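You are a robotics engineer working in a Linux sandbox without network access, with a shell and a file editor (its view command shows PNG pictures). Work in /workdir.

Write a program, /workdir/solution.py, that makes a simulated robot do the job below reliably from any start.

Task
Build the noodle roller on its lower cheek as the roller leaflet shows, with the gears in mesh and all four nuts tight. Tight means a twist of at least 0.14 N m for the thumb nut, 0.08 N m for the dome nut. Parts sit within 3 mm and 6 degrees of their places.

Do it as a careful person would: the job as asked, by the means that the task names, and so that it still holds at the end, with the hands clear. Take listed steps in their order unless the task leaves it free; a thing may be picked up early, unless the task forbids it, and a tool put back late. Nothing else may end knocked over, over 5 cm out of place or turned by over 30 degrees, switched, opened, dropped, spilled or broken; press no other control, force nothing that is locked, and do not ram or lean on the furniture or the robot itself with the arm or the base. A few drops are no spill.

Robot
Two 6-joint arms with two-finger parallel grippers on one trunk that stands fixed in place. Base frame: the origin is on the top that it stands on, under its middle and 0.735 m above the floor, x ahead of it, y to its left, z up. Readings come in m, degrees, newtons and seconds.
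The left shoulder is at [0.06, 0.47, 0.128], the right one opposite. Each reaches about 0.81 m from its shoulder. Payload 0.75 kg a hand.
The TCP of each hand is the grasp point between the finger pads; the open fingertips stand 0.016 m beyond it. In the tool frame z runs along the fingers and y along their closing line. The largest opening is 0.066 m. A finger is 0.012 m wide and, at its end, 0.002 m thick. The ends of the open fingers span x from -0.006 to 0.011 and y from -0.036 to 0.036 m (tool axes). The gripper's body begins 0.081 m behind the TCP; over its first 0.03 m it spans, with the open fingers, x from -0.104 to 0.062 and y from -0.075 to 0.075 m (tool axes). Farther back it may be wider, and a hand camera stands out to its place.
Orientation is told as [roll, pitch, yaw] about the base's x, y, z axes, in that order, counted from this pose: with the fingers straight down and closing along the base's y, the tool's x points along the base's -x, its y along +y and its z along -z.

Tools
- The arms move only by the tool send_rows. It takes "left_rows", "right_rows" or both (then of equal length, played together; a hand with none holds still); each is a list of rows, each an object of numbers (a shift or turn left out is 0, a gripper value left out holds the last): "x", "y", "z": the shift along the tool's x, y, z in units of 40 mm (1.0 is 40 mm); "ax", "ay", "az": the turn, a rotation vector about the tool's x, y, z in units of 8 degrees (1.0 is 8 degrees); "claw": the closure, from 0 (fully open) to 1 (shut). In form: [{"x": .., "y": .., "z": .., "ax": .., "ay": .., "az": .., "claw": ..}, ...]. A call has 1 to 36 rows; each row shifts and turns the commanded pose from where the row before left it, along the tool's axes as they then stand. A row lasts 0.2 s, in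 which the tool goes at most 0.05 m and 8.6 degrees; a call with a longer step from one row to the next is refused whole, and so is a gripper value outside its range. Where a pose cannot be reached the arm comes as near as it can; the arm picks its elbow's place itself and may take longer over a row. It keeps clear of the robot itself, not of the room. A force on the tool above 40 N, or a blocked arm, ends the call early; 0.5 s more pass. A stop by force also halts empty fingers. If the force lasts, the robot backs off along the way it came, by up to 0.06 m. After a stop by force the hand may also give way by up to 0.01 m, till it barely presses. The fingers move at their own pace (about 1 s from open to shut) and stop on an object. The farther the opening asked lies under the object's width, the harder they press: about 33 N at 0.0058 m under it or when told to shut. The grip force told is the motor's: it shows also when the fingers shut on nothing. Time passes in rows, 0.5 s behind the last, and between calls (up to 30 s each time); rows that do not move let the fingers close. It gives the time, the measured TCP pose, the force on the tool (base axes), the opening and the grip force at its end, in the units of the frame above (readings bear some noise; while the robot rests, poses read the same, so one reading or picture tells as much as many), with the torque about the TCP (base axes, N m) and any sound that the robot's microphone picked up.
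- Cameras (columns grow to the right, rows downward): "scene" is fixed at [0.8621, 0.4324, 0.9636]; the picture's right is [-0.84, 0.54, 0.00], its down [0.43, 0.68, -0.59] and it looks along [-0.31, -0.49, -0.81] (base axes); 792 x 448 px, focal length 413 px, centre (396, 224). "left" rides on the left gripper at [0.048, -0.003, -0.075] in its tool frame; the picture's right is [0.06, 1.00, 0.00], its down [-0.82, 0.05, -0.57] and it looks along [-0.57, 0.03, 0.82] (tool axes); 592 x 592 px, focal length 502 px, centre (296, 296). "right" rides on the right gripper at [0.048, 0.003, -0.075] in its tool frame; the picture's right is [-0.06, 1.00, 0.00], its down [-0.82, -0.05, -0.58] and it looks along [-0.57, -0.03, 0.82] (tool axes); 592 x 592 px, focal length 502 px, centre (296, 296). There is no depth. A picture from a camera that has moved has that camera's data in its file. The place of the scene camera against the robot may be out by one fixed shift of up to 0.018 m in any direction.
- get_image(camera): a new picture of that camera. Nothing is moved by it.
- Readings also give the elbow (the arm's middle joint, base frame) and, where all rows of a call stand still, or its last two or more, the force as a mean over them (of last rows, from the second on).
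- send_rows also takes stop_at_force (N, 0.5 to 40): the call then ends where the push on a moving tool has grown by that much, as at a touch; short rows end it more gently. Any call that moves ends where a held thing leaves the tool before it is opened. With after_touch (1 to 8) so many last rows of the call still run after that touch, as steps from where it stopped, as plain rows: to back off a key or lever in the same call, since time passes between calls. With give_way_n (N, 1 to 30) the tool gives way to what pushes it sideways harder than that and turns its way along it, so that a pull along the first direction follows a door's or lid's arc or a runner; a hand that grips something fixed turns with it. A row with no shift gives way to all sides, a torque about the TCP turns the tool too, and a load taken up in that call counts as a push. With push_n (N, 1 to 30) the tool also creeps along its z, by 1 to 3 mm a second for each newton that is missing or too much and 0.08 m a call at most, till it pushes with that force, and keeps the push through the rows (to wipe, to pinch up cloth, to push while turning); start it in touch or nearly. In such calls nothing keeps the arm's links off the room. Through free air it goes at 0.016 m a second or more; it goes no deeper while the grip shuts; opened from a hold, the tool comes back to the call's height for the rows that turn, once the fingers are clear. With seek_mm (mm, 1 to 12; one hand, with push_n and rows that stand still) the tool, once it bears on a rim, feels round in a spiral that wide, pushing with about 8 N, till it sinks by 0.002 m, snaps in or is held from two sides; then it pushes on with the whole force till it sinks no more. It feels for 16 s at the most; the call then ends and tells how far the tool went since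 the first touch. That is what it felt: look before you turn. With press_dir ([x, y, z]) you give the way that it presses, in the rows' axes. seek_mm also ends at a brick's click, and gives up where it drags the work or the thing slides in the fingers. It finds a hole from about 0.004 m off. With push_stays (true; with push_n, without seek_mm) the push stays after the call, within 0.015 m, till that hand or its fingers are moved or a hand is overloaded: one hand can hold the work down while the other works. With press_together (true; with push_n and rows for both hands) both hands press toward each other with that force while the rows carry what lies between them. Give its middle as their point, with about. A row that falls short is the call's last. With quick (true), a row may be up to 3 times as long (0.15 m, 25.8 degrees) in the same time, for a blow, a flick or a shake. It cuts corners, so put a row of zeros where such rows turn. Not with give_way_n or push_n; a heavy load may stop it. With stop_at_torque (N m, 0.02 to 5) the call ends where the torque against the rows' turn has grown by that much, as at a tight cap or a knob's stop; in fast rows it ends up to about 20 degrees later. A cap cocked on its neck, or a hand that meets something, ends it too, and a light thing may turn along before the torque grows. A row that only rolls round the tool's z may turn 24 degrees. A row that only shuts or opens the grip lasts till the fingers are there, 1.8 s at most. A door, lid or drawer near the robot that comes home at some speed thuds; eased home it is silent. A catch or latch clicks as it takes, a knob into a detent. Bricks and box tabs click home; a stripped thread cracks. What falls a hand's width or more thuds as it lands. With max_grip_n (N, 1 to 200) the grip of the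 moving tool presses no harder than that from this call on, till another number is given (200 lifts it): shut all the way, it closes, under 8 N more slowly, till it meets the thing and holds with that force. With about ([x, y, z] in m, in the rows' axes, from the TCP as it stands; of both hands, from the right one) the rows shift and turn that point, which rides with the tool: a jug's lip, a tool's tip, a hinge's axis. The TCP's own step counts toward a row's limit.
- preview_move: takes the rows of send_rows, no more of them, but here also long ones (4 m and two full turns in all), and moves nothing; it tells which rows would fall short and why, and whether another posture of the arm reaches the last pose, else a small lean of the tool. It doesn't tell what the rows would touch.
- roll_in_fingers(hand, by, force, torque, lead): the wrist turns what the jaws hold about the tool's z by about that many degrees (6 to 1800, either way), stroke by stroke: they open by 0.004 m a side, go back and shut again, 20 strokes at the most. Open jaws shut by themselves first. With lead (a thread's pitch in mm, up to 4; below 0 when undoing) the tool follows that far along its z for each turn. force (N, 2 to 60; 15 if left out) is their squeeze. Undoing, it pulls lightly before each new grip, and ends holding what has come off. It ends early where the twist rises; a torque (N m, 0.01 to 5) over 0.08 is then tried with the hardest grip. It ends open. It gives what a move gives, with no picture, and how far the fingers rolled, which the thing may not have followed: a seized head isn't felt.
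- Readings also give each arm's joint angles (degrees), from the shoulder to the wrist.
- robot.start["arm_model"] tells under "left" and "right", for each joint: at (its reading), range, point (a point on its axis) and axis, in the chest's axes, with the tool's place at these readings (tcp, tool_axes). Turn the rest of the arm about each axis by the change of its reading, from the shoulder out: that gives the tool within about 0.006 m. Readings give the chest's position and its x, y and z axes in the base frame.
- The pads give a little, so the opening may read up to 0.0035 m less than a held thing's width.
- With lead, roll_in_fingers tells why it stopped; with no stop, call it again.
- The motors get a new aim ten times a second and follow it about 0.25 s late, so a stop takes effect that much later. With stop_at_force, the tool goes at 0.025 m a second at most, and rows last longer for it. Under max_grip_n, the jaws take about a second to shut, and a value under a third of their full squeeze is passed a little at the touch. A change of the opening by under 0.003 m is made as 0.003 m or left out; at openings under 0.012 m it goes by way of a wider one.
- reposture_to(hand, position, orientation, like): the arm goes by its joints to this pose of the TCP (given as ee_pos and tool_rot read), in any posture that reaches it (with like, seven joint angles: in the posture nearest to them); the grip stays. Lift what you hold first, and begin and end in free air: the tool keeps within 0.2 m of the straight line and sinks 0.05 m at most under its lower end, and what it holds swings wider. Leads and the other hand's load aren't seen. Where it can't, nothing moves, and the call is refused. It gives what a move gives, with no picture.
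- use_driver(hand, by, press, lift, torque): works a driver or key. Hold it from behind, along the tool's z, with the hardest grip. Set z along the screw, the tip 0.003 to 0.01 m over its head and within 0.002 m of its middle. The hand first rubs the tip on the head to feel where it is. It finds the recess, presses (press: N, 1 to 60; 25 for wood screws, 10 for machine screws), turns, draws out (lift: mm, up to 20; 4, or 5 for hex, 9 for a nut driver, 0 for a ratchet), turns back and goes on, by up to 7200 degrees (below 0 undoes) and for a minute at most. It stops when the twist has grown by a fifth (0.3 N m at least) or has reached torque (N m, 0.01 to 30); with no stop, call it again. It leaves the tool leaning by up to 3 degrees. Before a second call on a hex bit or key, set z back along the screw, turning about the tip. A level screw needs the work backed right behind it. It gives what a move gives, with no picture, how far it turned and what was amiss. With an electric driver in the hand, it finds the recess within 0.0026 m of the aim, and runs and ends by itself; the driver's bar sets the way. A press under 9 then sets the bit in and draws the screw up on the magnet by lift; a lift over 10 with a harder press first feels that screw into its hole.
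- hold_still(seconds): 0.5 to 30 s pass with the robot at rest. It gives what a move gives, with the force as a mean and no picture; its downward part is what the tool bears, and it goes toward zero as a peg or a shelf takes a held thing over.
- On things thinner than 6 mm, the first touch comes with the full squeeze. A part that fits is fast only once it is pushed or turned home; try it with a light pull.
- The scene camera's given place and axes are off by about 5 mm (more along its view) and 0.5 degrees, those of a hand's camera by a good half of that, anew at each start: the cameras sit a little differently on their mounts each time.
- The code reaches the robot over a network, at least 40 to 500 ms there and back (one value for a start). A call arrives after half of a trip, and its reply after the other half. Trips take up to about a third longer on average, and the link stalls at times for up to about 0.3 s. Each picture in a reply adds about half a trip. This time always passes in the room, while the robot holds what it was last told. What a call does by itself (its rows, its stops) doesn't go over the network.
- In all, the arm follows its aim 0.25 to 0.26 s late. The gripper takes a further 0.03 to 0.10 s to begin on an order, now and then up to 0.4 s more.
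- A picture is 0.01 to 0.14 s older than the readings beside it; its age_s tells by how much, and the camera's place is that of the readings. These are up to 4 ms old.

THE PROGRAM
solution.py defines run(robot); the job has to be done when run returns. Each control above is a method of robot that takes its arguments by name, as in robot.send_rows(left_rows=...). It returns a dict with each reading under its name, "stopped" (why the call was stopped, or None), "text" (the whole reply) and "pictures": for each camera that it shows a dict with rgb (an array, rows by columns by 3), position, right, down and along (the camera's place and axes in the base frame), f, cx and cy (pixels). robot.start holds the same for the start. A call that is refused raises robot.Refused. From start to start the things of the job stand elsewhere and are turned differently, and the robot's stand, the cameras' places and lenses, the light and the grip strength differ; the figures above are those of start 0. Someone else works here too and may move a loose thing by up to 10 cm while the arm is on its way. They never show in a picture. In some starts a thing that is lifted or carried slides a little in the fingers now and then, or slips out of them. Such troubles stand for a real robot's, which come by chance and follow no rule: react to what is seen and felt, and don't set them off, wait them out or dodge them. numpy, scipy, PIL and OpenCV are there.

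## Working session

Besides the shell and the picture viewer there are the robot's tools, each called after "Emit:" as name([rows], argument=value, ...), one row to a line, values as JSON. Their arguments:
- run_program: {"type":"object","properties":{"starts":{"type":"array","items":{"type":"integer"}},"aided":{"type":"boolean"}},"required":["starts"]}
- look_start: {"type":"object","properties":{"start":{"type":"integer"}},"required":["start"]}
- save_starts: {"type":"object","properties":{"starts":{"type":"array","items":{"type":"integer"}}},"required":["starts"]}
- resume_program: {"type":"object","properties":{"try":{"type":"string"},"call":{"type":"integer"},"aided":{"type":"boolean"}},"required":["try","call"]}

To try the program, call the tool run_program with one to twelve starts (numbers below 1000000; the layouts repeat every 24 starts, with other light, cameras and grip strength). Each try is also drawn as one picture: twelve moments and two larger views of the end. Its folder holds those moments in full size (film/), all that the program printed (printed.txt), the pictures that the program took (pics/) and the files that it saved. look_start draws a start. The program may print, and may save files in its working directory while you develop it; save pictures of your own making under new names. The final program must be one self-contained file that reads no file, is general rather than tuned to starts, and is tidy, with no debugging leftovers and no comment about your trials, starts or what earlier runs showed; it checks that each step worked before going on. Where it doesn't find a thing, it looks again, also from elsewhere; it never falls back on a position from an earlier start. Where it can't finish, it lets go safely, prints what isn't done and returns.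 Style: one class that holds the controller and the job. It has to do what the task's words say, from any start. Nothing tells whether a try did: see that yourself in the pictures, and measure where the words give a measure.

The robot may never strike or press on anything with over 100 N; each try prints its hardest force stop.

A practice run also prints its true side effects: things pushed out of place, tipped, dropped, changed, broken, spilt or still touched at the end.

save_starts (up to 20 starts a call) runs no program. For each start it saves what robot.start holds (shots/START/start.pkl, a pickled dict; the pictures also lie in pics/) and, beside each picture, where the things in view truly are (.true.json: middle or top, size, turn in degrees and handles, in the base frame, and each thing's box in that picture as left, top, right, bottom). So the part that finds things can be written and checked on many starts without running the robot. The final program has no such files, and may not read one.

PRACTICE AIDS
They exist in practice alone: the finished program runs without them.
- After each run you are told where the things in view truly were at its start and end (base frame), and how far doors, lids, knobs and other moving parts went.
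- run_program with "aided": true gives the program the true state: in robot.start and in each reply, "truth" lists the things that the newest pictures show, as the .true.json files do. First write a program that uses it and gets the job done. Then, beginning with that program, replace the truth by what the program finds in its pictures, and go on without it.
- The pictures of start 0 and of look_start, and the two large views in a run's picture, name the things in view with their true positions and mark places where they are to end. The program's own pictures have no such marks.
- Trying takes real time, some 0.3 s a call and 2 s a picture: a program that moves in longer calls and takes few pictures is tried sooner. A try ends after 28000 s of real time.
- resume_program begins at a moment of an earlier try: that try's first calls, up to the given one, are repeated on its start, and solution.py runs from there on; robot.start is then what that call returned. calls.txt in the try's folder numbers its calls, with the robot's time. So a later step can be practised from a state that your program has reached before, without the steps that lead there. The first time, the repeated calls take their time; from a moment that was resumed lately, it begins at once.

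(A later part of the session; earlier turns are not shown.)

```bash
cd /workdir && cat src/c_vision.py
```

```text
# ---------------------------------------------------------------- pictures

def picture_pose(picture):
    axes = Rotation.from_matrix(np.array([picture["right"], picture["down"], picture["along"]]).T)
    return frame(axes.as_matrix(), picture["position"])


def make_view(picture, pose):
    rgb = np.ascontiguousarray(picture["rgb"], np.uint8)
    return Record(rgb=rgb, pose=pose, focal=picture["f"], centre=np.array([picture["cx"], picture["cy"]]) - 0.5,
                  free=np.ones(rgb.shape[:2], np.uint8), movers=[], blockers=[])


def project(view, points):
    local = (points - view.pose[:3, 3]) @ view.pose[:3, :3]
    return local[..., :2] / np.maximum(local[..., 2:], 5 * MM) * view.focal + view.centre


def sample(image, pixels, method=cv2.INTER_LINEAR):
    """The image's values at pixel places of any shape; zero outside of it."""
    if not pixels.size:
        return np.zeros(pixels.shape[:-1] + image.shape[2:], image.dtype)
    table = np.clip(pixels, -9, 9999).astype(np.float32).reshape(-1, pixels.shape[-2], 2)
    return cv2.remap(image, table, None, method).reshape(pixels.shape[:-1] + image.shape[2:])


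def in_sight(view, points, blockers=()):
    seen = sample(view.free, project(view, points), cv2.INTER_NEAREST) > 0
    seen[seen] = ~hidden(points[seen], view.pose[:3, 3], [*blockers, *view.blockers])
    return seen


def mask_fingers(view, mount, opening):
    camera = Record(pose=mount, focal=view.focal, centre=view.centre)
    finger = FINGER + (0, opening / 2, 0)
    for side in (-1, 1):
        for low, high in ((-0.035, 1), (-0.055, -0.03)):
            piece = finger[(finger[:, 2] > low) & (finger[:, 2] < high)] * (1, side, 1)
            cv2.fillConvexPoly(view.free, cv2.convexHull(project(camera, piece).round().astype(np.int32)), 0)
    view.free = cv2.erode(view.free, np.ones((11, 11)), borderValue=0)


def blurred(image, sigma):
    return cv2.GaussianBlur(image.astype(np.float32), (0, 0), sigma)


def light(view, sigma=0.8):
    """Colours on a linear scale, on which a blurred edge keeps its place."""
    return blurred(cv2.LUT(view.rgb, (np.arange(256, dtype=np.float32) / 255) ** 2.2), sigma)


def redness(view):
    red, green, blue = cv2.split(blurred(view.rgb, 0.8))
    return np.clip((red - 2 * green + blue) / (red + 30), 0, 0.3) / 0.3


def white_line(view):
    """How much brighter than the mat around it each pixel is."""
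    image = blurred(view.rgb, 0.8)
    red, green, blue = cv2.split(cv2.morphologyEx(image, cv2.MORPH_OPEN, np.ones((9, 9))))
    return blurred(np.log((image[..., 2] + 20) / (blue + 20)) * ((red < 1.1 * green) & (blue > 0.7 * green)), 1.2)


def outline_in(view, edges, pose, blockers=(), rim_only=False):
    """Those edge samples of a model that show in a view, with their pixels and outward normals."""
    sight = placed(inverse(pose), view.pose[:3, 3]) - edges[:, :3]
    first, second = (sight * edges[:, 6:9]).sum(1) > 0, (sight * edges[:, 9:12]).sum(1) > 0
    rim = first != second
    shown = np.flatnonzero(rim if rim_only else rim | (first & (edges[:, 12] > 0)))
    shown = shown[in_sight(view, placed(pose, edges[shown, :3]), blockers)]
    edges = edges[shown]
    points = placed(pose, edges[:, :3])
    pixels = project(view, points)
    along = project(view, placed(pose, edges[:, :3] + edges[:, 3:6] * edges[:, 13:])) - pixels
    normals = unit(along[:, ::-1] * (1, -1))
    outward = project(view, placed(pose, edges[:, :3] + (edges[:, 6:9] + edges[:, 9:12]) * MM)) - pixels
    normals[(normals * outward).sum(1) < 0] *= -1
    return Record(points=points, pixels=pixels, normals=normals, lengths=norm(along))


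def snap(image, outline, reach, ridge=False):
    """For each sample, how far along its normal the nearest strong edge (or ridge) lies, and its strength."""
    steps = np.arange(-reach - 1, reach + 1.1, 0.5)
    profile = sample(image, outline.pixels[:, None] + outline.normals[:, None] * steps[:, None], cv2.INTER_CUBIC)
    response = profile[:, 1:-1] if ridge else profile[:, :-2] - profile[:, 2:]
    if response.ndim == 3:
        response = norm(response / (profile.mean(1, keepdims=True) + 0.012))
    before, here, after = response[:, :-2], response[:, 1:-1], response[:, 2:]
    peaks = np.maximum(here, 0) * ((here >= before) & (here > after))
    best = (np.sqrt(peaks) * np.exp(-(steps[2:-2] / reach) ** 2)).argmax(1)
    rows = np.arange(len(best))
    before, here, after = before[rows, best], here[rows, best], after[rows, best]
    fine = 0.25 * (before - after) / np.minimum(before - 2 * here + after, -1e-6)
    return steps[best + 2] + np.clip(fine, -0.25, 0.25), peaks[rows, best]


def fit_motions(freedoms, measure, reaches):
    """The motions that bring models onto measured edges, and the information gained about them.

    Each freedom is a pivot frame and how far things may turn about (degrees) and move along (mm) its axes.
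    measure(motions, reach) yields (view, outline, offsets, weights, numbers of the motions that move the outline).
    """
    spreads = np.array([spread for _, spread in freedoms]) * np.repeat([np.radians(1), MM], 3)
    prior, change = np.diag(1 / spreads.ravel() ** 2), np.zeros(spreads.shape)
    motions, information = [np.eye(4)] * len(freedoms), None
    for reach in reaches:
        slopes, offsets, weights = [np.zeros((0, change.size))], [[]], [[]]
        for view, outline, offset, weight, movers in measure(motions, reach):
            local = (outline.points - view.pose[:3, 3]) @ view.pose[:3, :3]
            pull = np.c_[outline.normals, -(outline.normals * local[:, :2]).sum(1) / local[:, 2]]
            pull = (pull * view.focal / local[:, 2:]) @ view.pose[:3, :3].T
            slopes.append(np.zeros((len(pull), change.size)))
            for k in movers:
                axes, origin = freedoms[k][0][:3, :3], freedoms[k][0][:3, 3]
                levers = (outline.points - origin) @ axes - change[k, 3:]
                slopes[-1][:, 6 * k:6 * k + 6] = np.c_[np.cross(levers, pull @ axes), pull @ axes]
            offsets.append(offset)
            weights.append(weight)
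        slopes, offsets, weights = np.vstack(slopes), np.concatenate(offsets), np.concatenate(weights)
        step = np.zeros(change.size)
        for scale in reach * np.array([1, 0.5, 0.3, 0.25]):
            trust = weights / (1 + ((offsets - slopes @ step) / scale) ** 2) ** 2 / (0.5 * reach) ** 2
            information = slopes.T @ (slopes * trust[:, None])
            step = np.linalg.solve(information + prior, slopes.T @ (trust * offsets) - prior @ change.ravel())
        change += step.reshape(change.shape)
        motions = [pivot @ twist(part) @ inverse(pivot) for (pivot, _), part in zip(freedoms, change)]
    return motions, information


def slide(image, outline, reach, step):
    """The pixel shift at which the image falls off most across an outline, and the sum of that fall."""
    shifts = np.stack(grid(*[np.arange(-reach, reach + 1, step)] * 2), 1)[:, None]
    across = outline.normals * step
    fall = sample(image, outline.pixels - across + shifts) - sample(image, outline.pixels + across + shifts)
    best = fall.sum(1).argmax()
    return shifts[best, 0], fall[best].sum()


def locate_camera(view, cheeks, blockers, doubt):
    """The camera's pose by the board's white line and the cheeks, with its information in the camera's axes.

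    doubt is how many degrees the view's pose may be off.
    """
    red, line, crisp = redness(view), white_line(view), light(view)[..., 0] * 3
    cheek_edges = np.vstack([np.c_[placed(pose, CHEEK[:, :3]), (CHEEK[:, 3:12].reshape(-1, 3) @ pose[:3, :3].T)
                                   .reshape(-1, 9), CHEEK[:, 12:]] for pose in cheeks])
    board = np.eye(4)
    if doubt > 2:
        soft, wide = blurred(red, 3), Record(**{**vars(view), "free": np.ones_like(view.free)})
        for reach, step in ((120, 5), (20, 2)):
            trials = []
            for roll in (-7.5, -5, -2.5, 0, 2.5, 5, 7.5):
                rolled = view.pose @ spin("z", roll) @ inverse(view.pose) @ board
                (right, down), score = slide(soft, outline_in(wide, cheek_edges, rolled), reach, step)
                aside = twist(np.r_[-down, right, 0, 0, 0, 0] / (1.06 * view.focal))
                trials.append((score, view.pose @ aside @ inverse(view.pose) @ rolled))
            board = max(trials, key=lambda trial: trial[0])[1]

    def measure(motions, reach):
        pose = motions[0] @ board
        outline = outline_in(view, cheek_edges, pose, solids_at(pose, blockers), rim_only=reach < 10)
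        offsets, strength = snap(red if reach > 3 else crisp, outline, reach)
        yield view, outline, offsets, np.clip(strength / 0.1, 0, 1) ** 2, [0]
        if reach < 10:
            outline = outline_in(view, BOARD_LINE, pose, solids_at(pose, blockers))
            offsets, strength = snap(line, outline, 4 * reach if reach > 5 else reach, ridge=True)
            yield view, outline, offsets, np.clip(strength / 0.15, 0, 1) ** 2 * (strength > 0.04), [0]

    reaches = (14, 10, 10, 9, 9, 6, 5, 3, 2, 2) if doubt > 2 else (9, 9, 6, 5, 3, 2, 2)
    (motion,), information = fit_motions([(view.pose, [doubt] * 3 + [4 * doubt] * 3)], measure, reaches)
    return inverse(motion @ board) @ view.pose, information


CHEEK = np.array(CHEEK_EDGES)


def locate_mount(views, mount):
    """Where the camera truly sits on the hand, from the open fingertips in its pictures."""
    samples = []
    for side in (-1, 1):
        near, far = (FINGERTIP / MM + (x, side * FULL_OPENING / MM / 2, 0) for x in (5.1, -5.1))
        for a, b, out in ((near, far, (0, -side, 0)), (far, far + (-4.6, side * 0.5, -20), (0, -side, 0)),
                          (near, near + FINGER_RIDGE * (1, side, 1), (1, 0, 0))):
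            samples += edge(a, b, out, out, True, 0.6)
    samples = np.array(samples)
    camera = Record(pose=mount, focal=views[0].focal, centre=views[0].centre)
    darkness = -3 * np.sqrt(np.mean([light(view)[..., 1] for view in views], axis=0))

    def outline_at(pose):
        pixels = project(camera, placed(pose, samples[:, :3]))
        normals = unit(project(camera, placed(pose, samples[:, :3] + samples[:, 3:6] * MM)) - pixels)[:, ::-1] * (1, -1)
        outward = project(camera, placed(pose, samples[:, :3] + samples[:, 6:9] * MM)) - pixels
        normals *= np.sign((normals * outward).sum(1))[:, None]
        return Record(points=placed(pose, samples[:, :3]), pixels=pixels, normals=normals)

    def measure(motions, reach):
        outline = outline_at(motions[0] @ guess)
        offsets, strength = snap(darkness, outline, reach)
        yield camera, outline, offsets, np.clip(strength / 0.1, 0, 1) ** 2, [0]

    soft, trials = blurred(darkness, 3), []
    for depth in np.arange(-12, 13, 2) * MM:
        (right, down), score = slide(soft, outline_at(shift(*mount[:3, 2] * depth)), 60, 4)
        trials.append((score, *mount[:3, :3] @ (right * 0.1 / camera.focal, down * 0.1 / camera.focal, depth)))
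    guess = shift(*max(trials)[1:])
    (motion,), _ = fit_motions([(shift(*FINGERTIP), [0.01, 0.01, 0.4, 5, 5, 5])], measure, (14, 8, 4, 2, 2))
    return inverse(motion @ guess) @ mount


FINGER_RIDGE = np.array([2.6, 5.3, -12])


def plan_view(view, image, height, xs, ys):
    """The image as seen from above, on a level plane."""
    x, y = np.meshgrid(xs, ys, indexing="ij")
    return sample(image, project(view, np.stack([x, y, height + 0 * x], -1)))


def find_board(view):
    """The board's pose in the frame of the scene camera's given pose, and how well it matches (0 to 1)."""
    cell = 4 * MM
    xs, ys = np.arange(0.05, 1.0, cell), np.arange(-0.72, 0.72, cell)
    red, green, blue = cv2.split(blurred(view.rgb, 0.8))
    mat = plan_view(view, np.clip((1.17 - red / (green + 1)) * 8, 0, 1) * (green > 35), BOARD_TOP, xs, ys)
    paint = plan_view(view, redness(view), 0.028, xs, ys)
    best = (-np.inf, None)
    for yaw in np.arange(-24, 24.1, 1.5):
        def drawn(*outlines):
            image = np.zeros((121, 221), np.float32)
            for outline in outlines:
                cells = (outline - (85, 0)) @ spin("z", yaw)[:2, :2].T * MM / cell + (60, 110)
                cv2.fillPoly(image, [(cells[:, ::-1] * 8).round().astype(np.int32)], 1, shift=3)
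            return image

        cheeks = drawn(*[CHEEK_OUTLINE + place[:2] for kind, place in KIT_PLACES if "cheek" in kind])
        score = (cv2.matchTemplate(paint, cheeks, cv2.TM_CCOEFF_NORMED)
                 + cv2.matchTemplate(mat, drawn(rectangle(-70, 240, -370, 370)) - cheeks, cv2.TM_CCOEFF_NORMED)) / 2
        row, column = np.unravel_index(score.argmax(), score.shape)
        if score[row, column] > best[0]:
            best = score[row, column], shift(xs[row + 60], ys[column + 110]) @ spin("z", yaw) @ shift(-85 * MM)
    return best[1], best[0]


def find_leaflet(view):
    """The pose of the leaflet that leans behind the board."""
    red, _, blue = cv2.split(blurred(view.rgb, 1))
    paper = blurred(np.clip(blue / (red + 1) - 0.55, 0, 0.25) * np.clip(blue / 60 - 1, 0, 1), 1.5)
    edges, best = LEAFLET.edges, (-np.inf, None)
    inward = np.cross(edges[:, 3:6], (0, 0, 1)) * 5 * MM
    x, y = grid(np.arange(-0.22, -0.08, 3 * MM), np.arange(-0.12, 0.12, 4 * MM))
    places = np.c_[x, y, 0 * x][:, None]
    for yaw in range(-20, 21):
        pose = spin("z", yaw) @ spin("y", LEAFLET_SLOPE)
        inside, outside = (sample(paper, project(view, placed(pose, edges[:, :3] + sign * inward) + places))
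                           for sign in (1, -1))
        score = (inside - outside).sum(1)
        if score.max() > best[0]:
            best = score.max(), shift(*places[score.argmax(), 0]) @ pose
    return best[1], best[0]


def closeups(views, point, radius, sharpness):
    """Cut-outs round a point, at no more than so many pixels to the millimetre, the nearest first."""
    found = []
    for view in sorted(views, key=lambda view: norm(point - view.pose[:3, 3])):
        depth = placed(inverse(view.pose), point)[2]
        if depth < 0.03:
            continue
        middle, half = project(view, point), 1.2 * radius * view.focal / depth + 8
        (left, top), (right, bottom) = np.clip([middle - half, middle + half], 0, view.free.shape[::-1]).astype(int)
        free = view.free[top:bottom, left:right]
        if min(free.shape) < 16 or free.sum() < 0.15 * min(4 * half ** 2, view.free.size):
            continue
        zoom = min(1.0, sharpness * depth / MM / view.focal)
        rgb, free = (cv2.resize(image, None, fx=zoom, fy=zoom, interpolation=cv2.INTER_AREA)
                     for image in (view.rgb[top:bottom, left:right], free))
        found.append(Record(rgb=rgb, free=free, pose=view.pose, focal=view.focal * zoom,
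                            centre=(view.centre - (left, top) + 0.5) * zoom - 0.5,
                            movers=view.movers, blockers=view.blockers))
        found[-1].light = light(found[-1])
    return found


def varied(views, point, count):
< truncated lines 287-304 >
..., movers + view.movers) for _, pose, movers in bodies]
            solids = [solid for body, pose in zip(bodies, poses) for solid in solids_at(pose, body[0].solids)]
            for (shape, _, movers), pose in zip(bodies, poses):
                outline = outline_in(view, shape.edges, pose, [*solids, *blockers])
                offsets, strength = snap(view.light, outline, reach)
                weights = np.clip(strength / 0.2, 0, 1) ** 2 * np.clip(outline.lengths / 4, 0, 1)
                yield view, outline, offsets, weights, movers + view.movers

    return fit_motions(freedoms, measure, reaches)[0]


def moved(pose, motions, movers):
    for k in movers:
        pose = motions[k] @ pose
    return pose


def fit_shape(shape, pose, views, spread, reaches, blockers=(), pivot=None):
    """The pose at which a part's edges meet those in the close-ups."""
    pivot = shift(*placed(pose, shape.middle)) if pivot is None else pivot
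    return fit_bodies([(shape, pose, [0])], [(pivot, spread)], views, reaches, blockers)[0] @ pose


def agreement(shape, pose, views, blockers=()):
    """The share of a part's outline that the close-ups confirm."""
    solids, confirmed, total = solids_at(pose, shape.solids) + list(blockers), 0.0, 15.0
    for view in views:
        outline = outline_in(view, shape.edges, pose, solids)
        offsets, strength = snap(view.light, outline, 3)
        confirmed += outline.lengths @ (np.exp(-(offsets / 1.2) ** 2) * np.clip(strength / 0.15 - 0.1, 0, 1))
        total += outline.lengths.sum()
    return confirmed / total


# ---------------------------------------------------------------- finding loose parts

def ramp(values, low, high):
    return np.clip((values - low) / (high - low), 0, 1)


def colour_logs(view):
    """Red against green, green against blue, and brightness."""
    red, green, blue = cv2.split(np.log(light(view, 1.2) + 0.002))
    return cv2.merge([red - green, green - blue, green])


def mat_colour(view, blockers):
    x, y = grid(np.arange(-0.05, 0.22, 0.01), np.arange(-0.35, 0.35, 0.01))
    points = np.c_[x, y, np.full_like(x, BOARD_TOP)]
    logs = sample(colour_logs(view), project(view, points[in_sight(view, points, blockers)]))
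    return np.r_[np.median(logs[:, :2], axis=0), np.percentile(logs[:, 2], 75)] if len(logs) > 100 else None


def tints(view):
    """How much each pixel looks like each material, judged against the mat."""
    warm, yellow, bright = cv2.split(colour_logs(view) - view.mat.astype(np.float32))
    neutral = ramp(warm - 1.2 * yellow, 0.1, 0.24) * ramp(warm, 0.15, 0.25) * ramp(warm, 0.65, 0.55)
    dark = ramp(warm, 0.2, 0.3) * ramp(bright, -0.7, -1.1) * (warm < 1.1) * (yellow < 1.0)
    ground = cv2.morphologyEx(np.where(view.free, blurred(yellow, 3), 9), cv2.MORPH_OPEN, np.ones((111, 111)))
    maps = {"brass": ramp(yellow, 0.7, 1.4) * ramp(yellow - ground, 0.4, 0.9) * (bright > -1.6),
            "black": np.maximum(neutral * ramp(bright, 0.1, -0.3), dark),
            "white": neutral * ramp(bright, 0, 0.5), "steel": neutral * ramp(bright, -0.7, -0.3), "red": ramp(warm, 1.1, 1.4)}
    return {name: cv2.morphologyEx(image, cv2.MORPH_OPEN, np.ones((3, 3) if name == "brass" else (9, 9)))
            for name, image in maps.items()}


def tint_peaks(views, blockers):
    """For each material, the lone spots just above the bench where the views agree on it, by falling strength."""
    cell = 4 * MM
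    xs, ys = np.arange(-0.23, 0.39, cell), np.arange(-0.54, 0.54, cell)
    x, y = grid(xs, ys)
    outside = distances(np.c_[x, y, 0 * x], BOARD).reshape(len(xs), len(ys))
    height = 0.021 - BOARD_TOP * ramp(outside, 0, 0.02)
    points, seen, sums = np.c_[x, y, height.ravel()], 0, {}
    large = [solid for solid in blockers if solid.half.max() > 0.03]
    for view in views:
        sight = norm(points - view.pose[:3, 3]) < 0.52
        sight[sight] = in_sight(view, points[sight], large)
        sight = sight.reshape(len(xs), len(ys))
        seen = seen + sight
        for name, image in tints(view).items():
            sums[name] = sums.get(name, 0) + sight * plan_view(view, image, height, xs, ys)
    disc, peaks = cv2.getStructuringElement(cv2.MORPH_ELLIPSE, (17, 17)), {}
    for name, total in sums.items():
        expanse = cv2.morphologyEx(np.uint8(blurred((total + 0.01) / (seen + 0.01), 1) > 0.15), cv2.MORPH_OPEN, disc)
        share = blurred((total / (seen + 0.5)) ** 2 * (1 - cv2.dilate(expanse, np.ones((3, 3)))), 1.6)
        share *= np.exp(-outside / 0.05)
        tops = np.flatnonzero((share == cv2.dilate(share, np.ones((7, 7)))) & (share > 0.01))
        peaks[name] = [(share.flat[top], points[top]) for top in sorted(tops, key=share.item, reverse=True)]
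    return peaks


def edge_maps(view):
    """For eight directions and every pixel, how much an edge stands out there."""
    image = np.log(view.light + 0.012)
    right, down = cv2.Sobel(image, -1, 1, 0) / 8, cv2.Sobel(image, -1, 0, 1) / 8
    angles = np.arange(8) * np.pi / 8
    across = [norm(right * np.cos(angle) + down * np.sin(angle)) for angle in angles]
    maps = [np.maximum(across[k] - 1.5 * across[k - 4], 0) for k in range(8)]
    maps = [image / (image + 0.12) for image in maps]
    return np.array([blurred(image, 0.9) - 0.7 * blurred(image, 3) - 0.06 for image in maps]) * view.free


def edge_windows(view, half):
    """The edge maps in the window round each pixel."""
    maps = np.pad(edge_maps(view), ((0, 0), (half, half), (half, half)))
    return np.lib.stride_tricks.sliding_window_view(maps, (2 * half + 1,) * 2, axis=(1, 2))


def scan(shape, pose, views, pivot, spread, blockers):
    """A few unlike poses, out of many within a wide spread, at which a model's outline lies best on edges."""
    def scored(changes):
        motions = shift(*changes[:, 3:].T)
        motions[:, :3, :3] = Rotation.from_rotvec(changes[:, :3]).as_matrix()
        motions, scores = pivot @ motions @ inverse(pivot), np.zeros(len(changes))
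        for view, maps, outline in sights:
            every = 1 + len(outline.points) // 200
            points = outline.points[::every] @ motions[:, :3, :3].swapaxes(1, 2) + motions[:, None, :3, 3]
            pixels = np.clip(project(view, points) + 1.5, 0, np.array(maps.shape[:0:-1]) - 1).astype(int)
            directions = np.round(heading(outline.normals[::every]) / 22.5).astype(int) % 8
            scores += maps[directions, pixels[..., 1], pixels[..., 0]] @ outline.lengths[::every] * every
        order = np.argsort(-scores)[:400]
        return changes[order], motions[order] @ pose

    def unlike(poses, count):
        middles, axes = poses[:, :3] @ np.r_[shape.middle, 1], poses[:, :3, 2 * (shape.period < 360):3]
        marks, kept = np.c_[middles, 0.6 * shape.radius * axes.reshape(len(poses), -1)], [0]
        for index, mark in enumerate(marks):
            if len(kept) < count and norm(marks[kept] - mark).min() > 2.5 * MM / sharpness:
                kept.append(index)
        return kept

    sharpness, solids = min(1.2, 0.055 / shape.radius), solids_at(pose, shape.solids) + list(blockers)
    sights = [(view, np.pad(edge_maps(view), ((0, 0), (1, 1), (1, 1))),
               outline_in(Record(**{**vars(view), "free": np.ones_like(view.free)}), shape.edges, pose, solids))
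              for view in closeups(views, placed(pose, shape.middle), shape.radius + 12 * MM, sharpness)]
    scales, chance = spread * np.repeat([np.radians(1), MM], 3), np.random.default_rng(0)
    leaders = np.zeros((1, 6))
    for share, draws, count in ((1, 4000, 40), (0.35, 2000, 16), (0.15, 1000, 8), (0.07, 500, 4)):
        changes, poses = scored(np.vstack([leaders, np.resize(leaders, (draws, 6)) + chance.normal(0, share, (draws, 6)) * scales]))
        kept = unlike(poses, count)
        leaders = changes[kept]
    return poses[kept]


def track(shape, pose, views, pivot, spread, blockers, enough, gain=0.06):
    """A model's pose fitted to the views, and the share seen of it; if that is not enough, a wider spread is scanned."""
    def fitted(guess, first_reaches):
        for sharpness, reaches in ((1.6, first_reaches), (4, (4, 3, 2, 2))):
            close = closeups(views, placed(guess, shape.middle), shape.radius + 5 * MM, sharpness)
            guess = fit_shape(shape, guess, close, spread, reaches, blockers, pivot)
        return guess, agreement(shape, guess, close, blockers)

    fits, spread = [fitted(pose, (6, 5, 4, 3))], np.array(spread)
    if fits[0][1] < enough:
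        wider = (fitted(guess, (4, 3, 3)) for guess in scan(shape, pose, views, pivot, 3 * spread * (spread >= 1), blockers))
        fits += [fit for fit in wider if fit[1] > fits[0][1] + gain]
    return max(fits, key=lambda fit: fit[1])


def search(shape, attitudes, views, place, reach, blockers, grounds):
    """The pose of a part that rests near a place, in one of these attitudes on one of these heights, and its share seen."""
    views = varied([view for view in views if in_sight(view, place[None] + (0, 0, 8 * MM), blockers)[0]], place, 5)
    coarse, half = closeups(views[:4], place, shape.radius + reach, 1.4), int(1.4 * reach / MM) + 12
    if not coarse:
        return None, 0.0
    windows = [edge_windows(view, half) for view in coarse]
    steps = np.arange(-reach, reach + MM, 1.5 * MM)
    shifts = np.stack(grid(steps, steps, grounds - np.mean(grounds)), 1)
    cells = [np.clip(np.round(project(view, place + shifts) - project(view, place)), -half, half).astype(int) + half
             for view in coarse]
    guesses, near = [], [solid for solid in blockers if distances(place, solid) < 1.5 * reach]
    for attitude in attitudes:
        pose = resting(shape, attitude, (*place[:2], np.mean(grounds)))
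        score = np.zeros(len(shifts))
        for view, window, cell in zip(coarse, windows, cells):
            outline = outline_in(view, shape.edges, pose, solids_at(pose, shape.solids[:4]))
            columns, rows = np.round(outline.pixels).astype(int).T
            seen = window[np.round(heading(outline.normals) / 22.5).astype(int) % 8, rows, columns]
            score += np.tensordot(outline.lengths.astype(np.float32), seen, 1)[cell[:, 1], cell[:, 0]]
        for solid in near:
            score *= distances(placed(pose, shape.middle) + shifts, solid) > 2 * MM
        guesses.append((score.max(), shift(*shifts[score.argmax()]) @ pose))
    guesses = [pose for _, pose in sorted(guesses, key=lambda guess: -guess[0])]
    tilts = [round(float(tilt_of(pose))) for pose in guesses]
    guesses = [pose for rank, pose in enumerate(guesses) if tilts[:rank].count(tilts[rank]) < 2][:14]
    guesses = [fit_shape(shape, pose, coarse, [10, 10, 10, 3, 3, 3], (4, 3, 3, 2)) for pose in guesses]
    guesses.sort(key=lambda pose: -agreement(shape, pose, coarse, blockers))
    return best_fit(shape, guesses[:3], closeups(views, place, shape.radius + reach, 1.6), blockers)


def search_standing(shape, views, place, reach, blockers, ground):
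    """The same for a tall part that stands on end."""
    pose, views = shift(*place[:2], ground), varied(views, place, 4)
    return track(shape, pose, views, pose, [0.9, 0.9, 8, reach / MM / 7, reach / MM / 7, 0.5], blockers, 0.7)


def best_fit(shape, guesses, views, blockers):
    """Fits a resting part from each guess, and then from the best one's look-alikes."""
    def fitted(guess):
        pose = fit_shape(shape, guess, views, [8, 8, 8, 3, 3, 3], (4, 3, 2, 2), blockers)
        share = agreement(shape, pose, views, blockers)
        afloat = abs(clearance(placed(pose, shape.edges[:, :3]), 0, blockers)) / MM
        trust = 1 - 0.25 * ramp(afloat, 1.2, 3.5)
        return share * trust, pose

    best = max(map(fitted, guesses), key=lambda fit: fit[0])
    centred = best[1] @ shift(*shape.middle)
    turns = {0: [spin("x", 180)], 90: [spin("z", 30), spin("z", 60)], 360: []}[shape.period]
    alike = [centred @ turn @ shift(*-shape.middle) @ shift(z=lift) for turn in turns
             for lift in ([0] if shape.period else [0, -4 * MM, -8 * MM])]
    best = max([best, *map(fitted, alike)], key=lambda fit: fit[0])
    return best[1], best[0]


def at_rest(shape, pose):
    """A fitted pose, set exactly level on the board or the table where it nearly is so."""
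    middle, tilt = placed(pose, shape.middle), tilt_of(pose)
    reversible = shape is SHAPES["gear"] or shape is SHAPES["upper cheek"] or shape is SHAPES["sleeve"]
    if reversible and pose[2, 2] < pose[0, 2] / 3 - 1e-6:
        return at_rest(shape, pose @ shift(z=2 * shape.middle[2]) @ spin("x", 180))
    if not shape.period:
        pose = shift(*middle) @ spin("z", heading(pose[:3, 2])) @ spin("y", tilt) @ shift(*-shape.middle)
    level = shift(*middle) @ spin("z", yaw_of(pose)) @ spin("x", 180 * (tilt > 90)) @ shift(*-shape.middle)
    for ground in (0, BOARD_TOP):
        drop = placed(level, shape.edges[:, :3])[:, 2].min() - ground
        if abs(wrapped(tilt, 180)) < 9 and abs(drop) < 1.5 * MM:
            return shift(z=-drop) @ level
    return pose


def resting(shape, attitude, place):
    """The pose of a part that rests in an attitude with its middle over a place."""
    pose = attitude @ shift(*-shape.middle)
    return shift(*place) @ shift(z=-placed(pose, shape.edges[:, :3])[:, 2].min()) @ pose


def round_attitudes(tilts, phases=(0,)):
    return [spin("z", azimuth) @ spin("y", tilt) @ spin("z", phase) for tilt in tilts for phase in phases
            for azimuth in np.linspace(0, 360, 1 + int(27 * np.sin(np.radians(tilt))), endpoint=False)]


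def long_attitudes(leans, step=6):
    return [spin("z", yaw) @ spin("y", pitch) @ spin("x", roll) for pitch, roll in leans for yaw in range(0, 360, step)]


ANY_WAY = [round_attitudes([0, 180]), round_attitudes(range(15, 180, 15))]
CRANK_UP = long_attitudes([(12, 0), (0, 0), (26, 0)])
CRANK_OVER = long_attitudes([(pitch, roll) for pitch in (-12, 0, 12) for roll in (-95, 95)] + [(-12, 0)])
LYING = [long_attitudes([(90, 0)], 4), long_attitudes([(82, 0), (73, 0), (98, 0), (107, 0)], 4)]
ATTITUDES = {
    "bush": ANY_WAY, "dome nut": ANY_WAY, "thumb nut": ANY_WAY, "crank": [CRANK_UP, CRANK_OVER],
    "gear": [round_attitudes([0], (0, 7.5, 15, 22.5)), round_attitudes([15, 30, 45, 60, 75, 90], (0, 10, 20))],
    "sleeve": [LYING[0][:45], LYING[1][:180]], "short roller": LYING, "long roller": LYING,
    "upper cheek": [long_attitudes([(0, 0)], 3), long_attitudes([(10, 0), (-10, 0), (0, 8), (0, -8)])],
}
TALL = ("sleeve", "short roller", "long roller")
MATERIALS = {"red": ["upper cheek"], "white": ["gear"], "black": ["sleeve", "thumb nut"], "brass": ["bush", "dome nut"],
             "steel": ["crank", "long roller", "short roller"]}
ON_SIDE = long_attitudes([(90, 0)], 30)
RESTS = {**dict.fromkeys(["bush", "thumb nut", "dome nut", "sleeve", "gear"], [np.eye(4)] + ON_SIDE),
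         "crank": long_attitudes([(11, 0), (0, 89), (0, -89)], 30),
         "short roller": ON_SIDE, "long roller": ON_SIDE, "upper cheek": [np.eye(4)]}
```

```bash
cd /workdir && cat src/d_control.py
```

```text
# ---------------------------------------------------------------- the job

SURVEY = [(30, 50, 15, 0), (-10, -20, 35, 10), (-50, 190, 15, 0), (-70, 370, 15, 0), (70, 390, 15, 0), (220, 370, 10, 10),
          (220, 200, 10, 15), (210, 30, 10, 20), (40, 30, 0, 35), (220, 120, -25, 35), (210, 330, 25, 30),
          (40, 400, 30, 25), (-70, 340, -20, 25), (-30, 150, -30, 30)]
POSTS = [(0, 0.3), (-30, 0.3), (0, 0.36), (-30, 0.38)]
LIFT, HOVER, JAW_PLAY, BERTH = 25 * MM, 18 * MM, 7 * MM, 14 * MM
REGRIP_COST, TIGHT_COST, HOPELESS = 8.0, 25.0, 120.0
MISHAPS = 5
WARNINGS = ("out of reach", "leant on something")
ASSEMBLY_MIDDLE = np.array([15, 0, 95]) * MM


class Trouble(Exception):
    """A step did not work."""


class RollerBuilder:
    def __init__(self, robot):
        self.robot = robot
        self.arms, self.parts, self.views, self.fixtures = {}, [], [], list(FIXTURES)
        self.assembly, self.stances, self.failures = np.eye(4), {}, []
        self.in_work = self.last_moved = None
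        for hand in HANDS:
            model = robot.start["arm_model"][hand]
            self.arms[hand] = Record(
                hand=hand, shoulder=np.round(robot.start["chest position"], 3) + model["point"][1], base=np.eye(4),
                offsets=np.zeros(6), friction=np.zeros((6, 2)), doubt=FRICTION_DOUBT, held=None)
        self.read(robot.start)
        for hand, arm in self.arms.items():
            arm.aim = forward(arm, arm.told)
            arm.mount = inverse(arm.aim) @ picture_pose(robot.start["pictures"][hand])

    # ------------------------------------------------------------ moving

    def read(self, reply):
        """Takes over a reply's readings; the tool's pose sharpens the rounded joint angles."""
        self.reply = reply
        for hand, arm in self.arms.items():
            told = np.delete(reply[f"{hand}_joint angles"], 2)
            tool = forward(arm, told)
            turn = Rotation.from_euler("xyz", reply[f"{hand}_tool_rot"], degrees=True).as_matrix() * (-1, 1, -1)
            miss = np.r_[Rotation.from_matrix(turn @ tool[:3, :3].T).as_rotvec(), reply[f"{hand}_ee_pos"] - tool[:3, 3]]
            weights = 1 / np.repeat([6e-4, 0.12 * MM], 3)
            slopes = jacobian(arm, told) * weights[:, None]
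            arm.told = told + np.linalg.solve(slopes.T @ slopes + np.eye(6) / 0.03 ** 2, slopes.T @ (miss * weights))
            arm.width = reply[f"{hand}_width"]

    @staticmethod
    def joints(arm):
        return arm.told + arm.offsets

    def other(self, arm):
        return self.arms[HANDS[arm.hand == "left"]]

    def tool(self, arm):
        return arm.base @ forward(arm, self.joints(arm))

    @staticmethod
    def solve(arm, poses):
        return backward(arm, inverse(arm.base) @ poses)

    @staticmethod
    def margin(arm, joints):
        return np.minimum(joint_margin(joints), joint_margin(joints - arm.offsets))

    @staticmethod
    def rows_to(arm, aim):
        """Rows that command a pose in the base frame, or else an opening of the jaws."""
        if np.isscalar(aim):
            return [{"claw": float(np.clip(1 - aim / 0.066, 0, 1))}]
        rows, start, change = [], arm.aim, untwist(inverse(arm.aim) @ aim)
        fastest = 8.4 if norm(np.delete(change, 2)) > 1e-7 else 23.9
        for share in np.linspace(0, 1, 2 + int(max(np.divide(gap(start, aim), (0.045, fastest)))))[1:]:
            step = untwist(inverse(arm.aim) @ start @ twist(change * share))
            values = np.r_[np.degrees(step[:3]) / 8, step[3:] / 0.04].round(5)
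            rows.append(dict(zip(("ax", "ay", "az", "x", "y", "z"), values.tolist())))
            arm.aim = arm.aim @ twist(step)
        return rows

    def send(self, arm, aims, **options):
        """Commands a series of poses and openings."""
        self.last_moved, rows = arm, [row for aim in aims for row in self.rows_to(arm, aim)]
        for first in range(0, len(rows), 36):
            self.read(self.robot.send_rows(**{f"{arm.hand}_rows": rows[first:first + 36]}, **options))
            warnings = [words for words in WARNINGS if words in self.reply["text"] and "x" in rows[-1]]
            amiss = self.reply["stopped"] or ", ".join(warnings)
            if amiss:
                arm.aim, arm.in_step = forward(arm, arm.told), False
                raise Trouble(f"the {arm.hand} arm reported: {amiss}")

    def synchronise(self, arm):
        """Makes the commanded pose known again by commanding it outright; for free air only."""
        turn = Rotation.from_matrix(arm.aim[:3, :3] * (-1, 1, -1)).as_euler("xyz", degrees=True)
        self.read(self.robot.reposture_to(hand=arm.hand, position=arm.aim[:3, 3].tolist(), orientation=turn.tolist(),
                                          like=np.insert(arm.told, 2, 0).tolist()))
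        arm.in_step = True

    def regain(self, arm):
        """After a stop: rises a little from where the hand has got to."""
        if not arm.in_step:
            arm.aim = shift(z=3 * MM) @ self.aim_for(arm, self.joints(arm))
            self.synchronise(arm)

    @staticmethod
    def aim_for(arm, joints, slack=0, push=0):
        """The pose to command: as far past the joint angles as weight and friction hold each joint back.

        slack tells how each joint is moving, from -1 to 1; push is the downward force that the tool is to exert.
        """
        lever = jacobian(arm, joints, (0, 0, -0.1))[5]
        lead = LEAD + LEAD_PER_LEVER * lever + (DEAD_BAND - BAND_PER_LEVER * lever) * slack
        lead += (arm.friction[:, 0] * (1 - slack) + arm.friction[:, 1] * (1 + slack)) / 2
        lead -= np.degrees(push * jacobian(arm, joints, FINGERTIP * (0, 0, 1))[5]) / STIFFNESS
        return forward(arm, joints - arm.offsets + lead)

    def follow(self, arm, path, push=None, point=FINGERTIP):
        """Runs through joint angles. Without a push the tool is in free air, and the friction is learnt.

        In free air a nearly straight arm comes to rest at a sure height only while it stretches, so it ends
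        by righting the tool a little about a point.
        """
        slopes = jacobian(arm, path[-1], point)
        stretch = np.linalg.solve(slopes, np.r_[0.7 * slopes[:3, 1], 0, 0, 0])
        if push is None and stretch[2] < -1:
            path = [*path[:-1], *(path[-1] - back * (stretch + SAG / 4) for back in (2, 2, 1, 0))]
        start = before = self.joints(arm)
        slack, aims = np.zeros(6), []
        for joints in path:
            slack, before = np.clip(slack + (joints - before) / LEAST_MOTION, -1, 1), joints
            aims.append(self.aim_for(arm, joints, slack, push or 0))
        self.send(arm, aims)
        miss = before - self.joints(arm)
        miss -= stretch * (stretch @ miss) / (stretch @ stretch + 1)
        if push is None and np.abs(miss).max() < 1.8:
            self.learn(arm, slack, miss, np.maximum(np.abs(self.joints(arm) - start), np.ptp(path, axis=0) - 0.5))

    @staticmethod
    def learn(arm, slack, miss, motion):
        """Kalman step for how far each joint has to be overdriven backward and forward."""
        forgotten = min(1.0, 0.03 + motion[:5].max() / 50)
        doubt, ways = arm.doubt + forgotten * (FRICTION_DOUBT - arm.doubt), np.c_[1 - slack, 1 + slack] / 2
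        driven, stuck = ~STICKY | (np.abs(slack) > 0.8), STICKY & (motion < 0.03)
        shared = (doubt * ways[:, None]).sum(2)
        gain = shared * (driven / ((shared * ways).sum(1) + AIM_NOISE ** 2))[:, None]
        arm.friction = np.clip(arm.friction + gain * (miss + 0.15 * slack * stuck)[:, None], -1, 1)
        arm.doubt = doubt - (gain * ~stuck[:, None])[:, :, None] * shared[:, None]

    def line(self, arm, poses, point):
        """Joint angles for tool poses; a sticky joint is left alone where the others can place the point."""
        path, weights = [self.joints(arm)], 1 / np.r_[[np.radians(0.35)] * 3, 0.1 * MM, 0.1 * MM, 0.4 * MM]
        for exact in self.solve(arm, np.array(poses)):
            slopes, kept, best = jacobian(arm, exact, point) * weights[:, None], np.zeros(6, bool), exact
            for joint in (2, 0, 1):
                kept[joint] = True
                change = (path[-1] - exact) * kept
                change[~kept] = np.linalg.lstsq(slopes[:, ~kept], -slopes @ change, rcond=None)[0]
                kept[joint] = norm(slopes @ change) < 1.5
                best = exact + change if kept[joint] else best
            path.append(best)
        return path[1:]

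    def glide(self, arm, goal, step=8 * MM, point=FINGERTIP, push=None):
        """Goes to a pose, a point of the tool moving straight in steps of at most this length."""
        start = self.tool(arm) @ shift(*point)
        change = untwist(inverse(start) @ goal @ shift(*point))
        count = int(max(norm(change[3:]), 0.15 * norm(change[:3])) / step) + 1
        poses = [start @ twist(change * (k + 1) / count) @ shift(*-point) for k in range(count)]
        self.follow(arm, self.line(arm, poses, point), push, point)

    def settle(self, arm, goal, point=FINGERTIP):
        """Corrects the tool's pose until the sticky joints are right and a point of the tool is in its place."""
        held_up = 0
        for attempt in range(9):
            wanted = self.line(arm, [goal], point)[0] - self.joints(arm)
            miss = placed(goal, point) - placed(self.tool(arm), point)
            if norm(miss) < (0.9 + attempt / 10) * MM and (attempt > 3 or np.abs(wanted[STICKY]).max() < 0.06):
                return
            held_up = held_up + 1 if miss[2] < -4.5 * MM else 0
            if held_up > 3:
                raise Trouble(f"the {arm.hand} hand has come down on something")
            self.glide(arm, goal, point=point)

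    def jaws(self, arm, opening, **options):
        self.send(arm, [opening], **options)

    def open_for(self, arm, tool, width):
        """Opens the jaws as far beyond a part's width as there is room for in a pose."""
        joints, solids = self.solve(arm, tool), self.obstacles(arm)
        roomy = (width + play for play in (0.018, 0.012) if self.room(arm, joints, solids, width + play) > 0)
        self.jaws(arm, next(roomy, width + JAW_PLAY), max_grip_n=200)

    # ------------------------------------------------------------ keeping clear

    def solids(self, *skipped):
        """Everything that stands on the table."""
        return self.fixtures + [solid for part in self.parts if not part.holder and all(part is not s for s in skipped)
                                for solid in solids_at(part.pose, part.shape.solids)]

    def body(self, arm, joints=None, opening=None):
        return solids_at(arm.base, arm_solids(arm, self.joints(arm) if joints is None else joints, opening or arm.width))

    def obstacles(self, arm, *skipped):
        return self.solids(*skipped) + self.body(self.other(arm))

    @staticmethod
    def room(arm, joints, solids, opening, load=np.zeros((0, 3)), caution=1.0):
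        """How much room the arm has, with the points of a load in its tool frame."""
        elbow, wrist, tool = (arm.base @ link for link in links(arm, joints))
        limbs = np.vstack([placed(elbow, UPPER_ARM_BALLS), np.linspace(elbow[:3, 3], wrist[:3, 3], 10)])
        return min(clearance(limbs, LIMB_RADII + caution * 3 * MM, solids),
                   clearance(placed(tool, np.vstack([hand_points(opening), load])),
                             np.r_[caution * HAND_MARGIN, np.zeros(len(load))], solids))

    @staticmethod
    def between(arm, start, goal, distance=0.036, angle=7.5):
        """A straight way in joint space, in steps of at most this size, without its start."""
        poses = forward(arm, np.linspace(start, goal, 9))
        count = max(max(d / distance, a / angle) for d, a in map(gap, poses, poses[1:])) * 8
        return np.linspace(start, goal, int(count) + 2)[1:]

    def passage(self, arm, ends):
        """A test of straight ways in joint space; only what is near at one of the ends may be passed closely there."""
        load = placed(arm.held.grip, arm.held.shape.points) if arm.held else np.zeros((0, 3))
        places, everything = forward(arm, ends)[:, :3, 3], self.obstacles(arm)

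        def room(joints, solids):
            return self.room(arm, joints, solids, arm.width, load)

        def droop(joints):
            """How far a roller is tilted in the way in which its weight can turn it between the fingers."""
            tool = forward(arm, joints)
            return np.abs(np.cross((tool @ arm.held.grip)[:, :3, 2], tool[:, :3, 1])[:, 2]).max()

        def clear(joints):
            widening = 0.12 * np.maximum(norm(forward(arm, joints)[:3, 3] - places) - 0.015, 0) - MM
            return room(joints, everything) > BERTH or all(
                room(joints, solids) > min(BERTH, *widening + spare) for spare, solids in groups.items())

        def free(a, b):
            steps = self.between(arm, a, b, 0.008, 4)
            if arm.held and "roller" in arm.held.kind and droop(steps) > max(0.35, droop(ends) + 0.05):
                return False
            return all(clear(joints) for first in (4, 0, 2, 6, 1, 3, 5, 7) for joints in steps[first::8])

        groups = {}
        for solid in everything:
            groups.setdefault(tuple(room(end, [solid]) for end in ends), []).append(solid)
        return free

    def exits(self, arm, joints):
        """Ways straight up from a pose, as far as the arm reaches and nothing comes nearer."""
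        solids, ways = self.obstacles(arm), [[joints]]
        spare = min(BERTH, self.room(arm, joints, solids, arm.width) - MM)
        for higher in self.solve(arm, shift(z=np.arange(1, 8) * 0.025) @ arm.base @ forward(arm, joints)):
            if self.margin(arm, higher) < 1 or self.room(arm, higher, solids, arm.width) < spare:
                break
            ways.append(ways[-1] + [higher])
        return ways

    def route(self, arm, goal):
        """Corners of a free way to the goal: ways branch out from both ends, straight up at first, until two meet."""
        if self.margin(arm, goal) < -8 or self.room(arm, goal, self.body(self.other(arm)), arm.width) < 0:
            raise Trouble(f"the {arm.hand} arm cannot go there")
        ends = np.array([self.joints(arm), goal])
        free, trees, chance = self.passage(arm, ends), [self.exits(arm, end) for end in ends], np.random.default_rng(0)

        def pairs():
            yield from sorted(product(*trees), key=lambda pair: len(pair[0]) ** 2 + len(pair[1]) ** 2)
            for side in np.arange(1200) % 2:
                way = trees[side][chance.integers(len(trees[side]))]
                corner = way[-1] + chance.normal((0, -5, 3, 0, 0, 0), (4, 4, 7, 9, 9, 15)) * chance.uniform(0.3, 2.5)
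                if self.margin(arm, corner) > 1 and free(way[-1], corner):
                    trees[side].append(way + [corner])
                    highest = sorted(trees[1 - side], key=lambda other: -forward(arm, other[-1])[2, 3])
                    for other in highest[0], highest[chance.integers(len(highest))]:
                        yield (other, trees[1][-1]) if side else (trees[0][-1], other)

        for out, back in pairs():
            if free(out[-1], back[-1]):
                way, rest = out[:1], out[1:] + back[::-1]
                while rest:
                    rest = rest[next((k for k in range(len(rest) - 1, 0, -1) if free(way[-1], rest[k])), 0):]
                    way.append(rest.pop(0))
                return way
        raise Trouble(f"the {arm.hand} arm finds no free way")

    def travel(self, arm, goal):
        way = self.route(arm, goal)
        self.follow(arm, np.vstack([self.between(arm, a, b) for a, b in zip(way, way[1:])]))

    def park(self, arm):
        if np.abs(self.joints(arm) - PARKED)[:3].max() > 6:
            self.travel(arm, np.r_[PARKED[:5], self.joints(arm)[5]])

    def make_way(self, arm, *tools):
        """Sends the other hand to watch the assembly from a post that is clear of these poses of this hand."""
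        def clear(joints, post):
            return self.room(arm, joints, self.body(other, post), FULL_OPENING, caution=5) > 0.01

        other, work = self.other(arm), self.solve(arm, np.array(tools))
        post = next((post for post in other.posts if all(clear(joints, post) for joints in work)), PARKED)
        if np.abs(self.joints(other) - post).max() > 4:
            if not clear(self.joints(arm), post):
                self.park(arm)
            self.travel(other, post)
        if other.width < FULL_OPENING - 2 * MM:
            self.jaws(other, FULL_OPENING)
        if not other.in_step:
            self.synchronise(other)

    # ------------------------------------------------------------ looking

    def snapshot(self, arm):
        view = make_view(self.robot.get_image(camera=arm.hand)["pictures"][arm.hand], self.tool(arm) @ arm.mount)
        view.arm, view.told, view.blockers = arm, arm.told, self.body(self.other(arm))
        mask_fingers(view, arm.mount, arm.width + (MM if arm.held else 0))
        return view

    def viewpoint(self, arm, target, swing, slant, distance, lowest=0.0):
        """Joint angles that aim the camera at a point, or None.

        It looks as nearly as it can at this slant from straight down, and swung aside from the arm's direction.
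        """
        direction = spin("z", heading(target - placed(arm.base, arm.shoulder)) + swing) @ spin("y", 180 - slant)
        poses = leaning(*grid(np.arange(0, 360, 10), np.arange(-60, 90, 5)))
        cameras = poses @ arm.mount @ spin("x", 6)
        poses[:, :3, 3] = target - cameras[:, :3, 2] * distance - cameras[:, :3, 3]
        joints = self.solve(arm, poses)
        cost = np.degrees(np.arccos(np.clip(cameras[:, :3, 2] @ direction[:3, 2], -1, 1)))
        cost += 0.04 * np.abs(joints - self.joints(arm)).sum(1)
        usable, solids = np.flatnonzero((self.margin(arm, joints) > 2) & (poses[:, 2, 3] > lowest)), self.obstacles(arm)
        return next((joints[index] for index in sorted(usable, key=cost.item)
                     if self.room(arm, joints[index], solids, FULL_OPENING) > 0.012), None)

    def look(self, arm, *aim, **options):
        """Takes a picture from a viewpoint; None where the arm does not get there."""
        joints = self.viewpoint(arm, *aim, **options)
        if joints is None:
            return None
        try:
            self.travel(arm, joints)
            self.jaws(arm, FULL_OPENING)
        except Trouble as trouble:
            LOG('TROUBLE look', trouble)
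            self.regain(arm)
            return None
        return self.snapshot(arm)

    def sight(self, view, doubt):
        """Locates a hand camera's view on the board and keeps that for the arm's calibration."""
        cheeks = [part.pose for part in self.parts if "cheek" in part.kind and not part.holder]
        view.located, view.information = locate_camera(view, cheeks, self.solids(), doubt)

    def calibrate(self, arm):
        """Fits the joints' offsets, the arm's place and the camera's turn to the located views."""
        views = [view for view in self.views if view.arm is arm]
        told, seen = np.array([view.told for view in views]), inverse(np.array([view.located for view in views]))
        floor = np.diag(np.repeat([np.radians(0.05), 0.2 * MM], 3) ** 2)
        weights = [np.linalg.cholesky(inverse(4 * inverse(view.information + np.eye(6)) + floor)).T for view in views]
        scales = np.r_[[3] * 6, np.radians([0.35, 0.35, 0]), 0.02, 0.02, 0.003, np.radians([0.3, 0.3])]

        def misfit(values):
            change = values * scales
            arm.offsets, arm.base = change[:6], self.base @ about(arm.shoulder, twist(change[6:12]))
            arm.mount = about(FINGERTIP, twist(np.r_[change[12:], 0, 0, 0, 0])) @ arm.first_mount
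            off = seen @ arm.base @ forward(arm, told + arm.offsets) @ arm.mount
            off = np.c_[Rotation.from_matrix(off[:, :3, :3]).as_rotvec(), off[:, :3, 3]]
            return np.r_[(weights @ off[..., None]).ravel(), values]

        values = least_squares(misfit, 0 * scales, loss="soft_l1").x
        misfit(least_squares(misfit, values, loss="cauchy", f_scale=2).x)
        for view in views:
            view.pose = arm.base @ forward(arm, view.told + arm.offsets) @ arm.mount

    def find_bench(self):
        """Moves the hands out of the scene camera's way and finds the board and the leaflet."""
        for arm in self.arms.values():
            way = [arm.told, arm.told - (0, 16, 0, 0, 0, 0), PARKED]
            self.follow(arm, np.vstack([self.between(arm, a, b) for a, b in zip(way, way[1:])]))
            self.synchronise(arm)
        picture = self.robot.get_image(camera="scene")["pictures"]["scene"]
        given = picture_pose(picture)
        self.scene = make_view(picture, given)
        board, match = find_board(self.scene)
        if match < 0.5:
            raise Trouble("the roller board is not to be seen")
        for kind, place in KIT_PLACES:
            self.add(kind, shift(*np.array(place) * MM))
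        self.scene.pose = inverse(board) @ given
        self.sight(self.scene, 1)
        self.scene.pose = self.scene.located
        board = given @ inverse(self.scene.pose)
        self.base = inverse(shift(*board[:2, 3]) @ spin("z", yaw_of(board)))
        self.leaflet, = solids_at(find_leaflet(self.scene)[0], LEAFLET.solids)
        self.fixtures.append(self.leaflet)
        for arm in self.arms.values():
            arm.base = self.base

    def add(self, kind, pose):
        """Notes a part; home is its pose in the assembly, once it belongs to that."""
        home = pose if kind in ("lower cheek", "rod") else None
        self.parts.append(Record(kind=kind, shape=SHAPES[kind], pose=pose, holder=None, seat=None, home=home,
                                 tight=False, least_share=0.4 if kind in ("thumb nut", "crank") else 0.52))

    def survey(self, arm):
        """Photographs the arm's half of the table, and calibrates the arm on these pictures."""
        side, given_mount, views = -SIDE[arm.hand], arm.mount, []
        for number, (x, y, swing, slant) in enumerate(SURVEY):
            target = np.array([x, side * y, 15]) * MM
            view = self.look(arm, target, side * swing, slant, 0.1 + 0.25 / np.cos(np.radians(slant)), lowest=0.22)
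            if view is None:
                continue
            views.append(view)
            arm.first_mount = locate_mount(views, given_mount)
            self.sight(view, 5 if number < 2 else 1.5)
            self.views.append(view)
            self.calibrate(arm)
        self.park(arm)
        posts = [self.viewpoint(arm, ASSEMBLY_MIDDLE, side * swing, 62, distance) for swing, distance in POSTS]
        arm.posts = [post for post in posts if post is not None]
```

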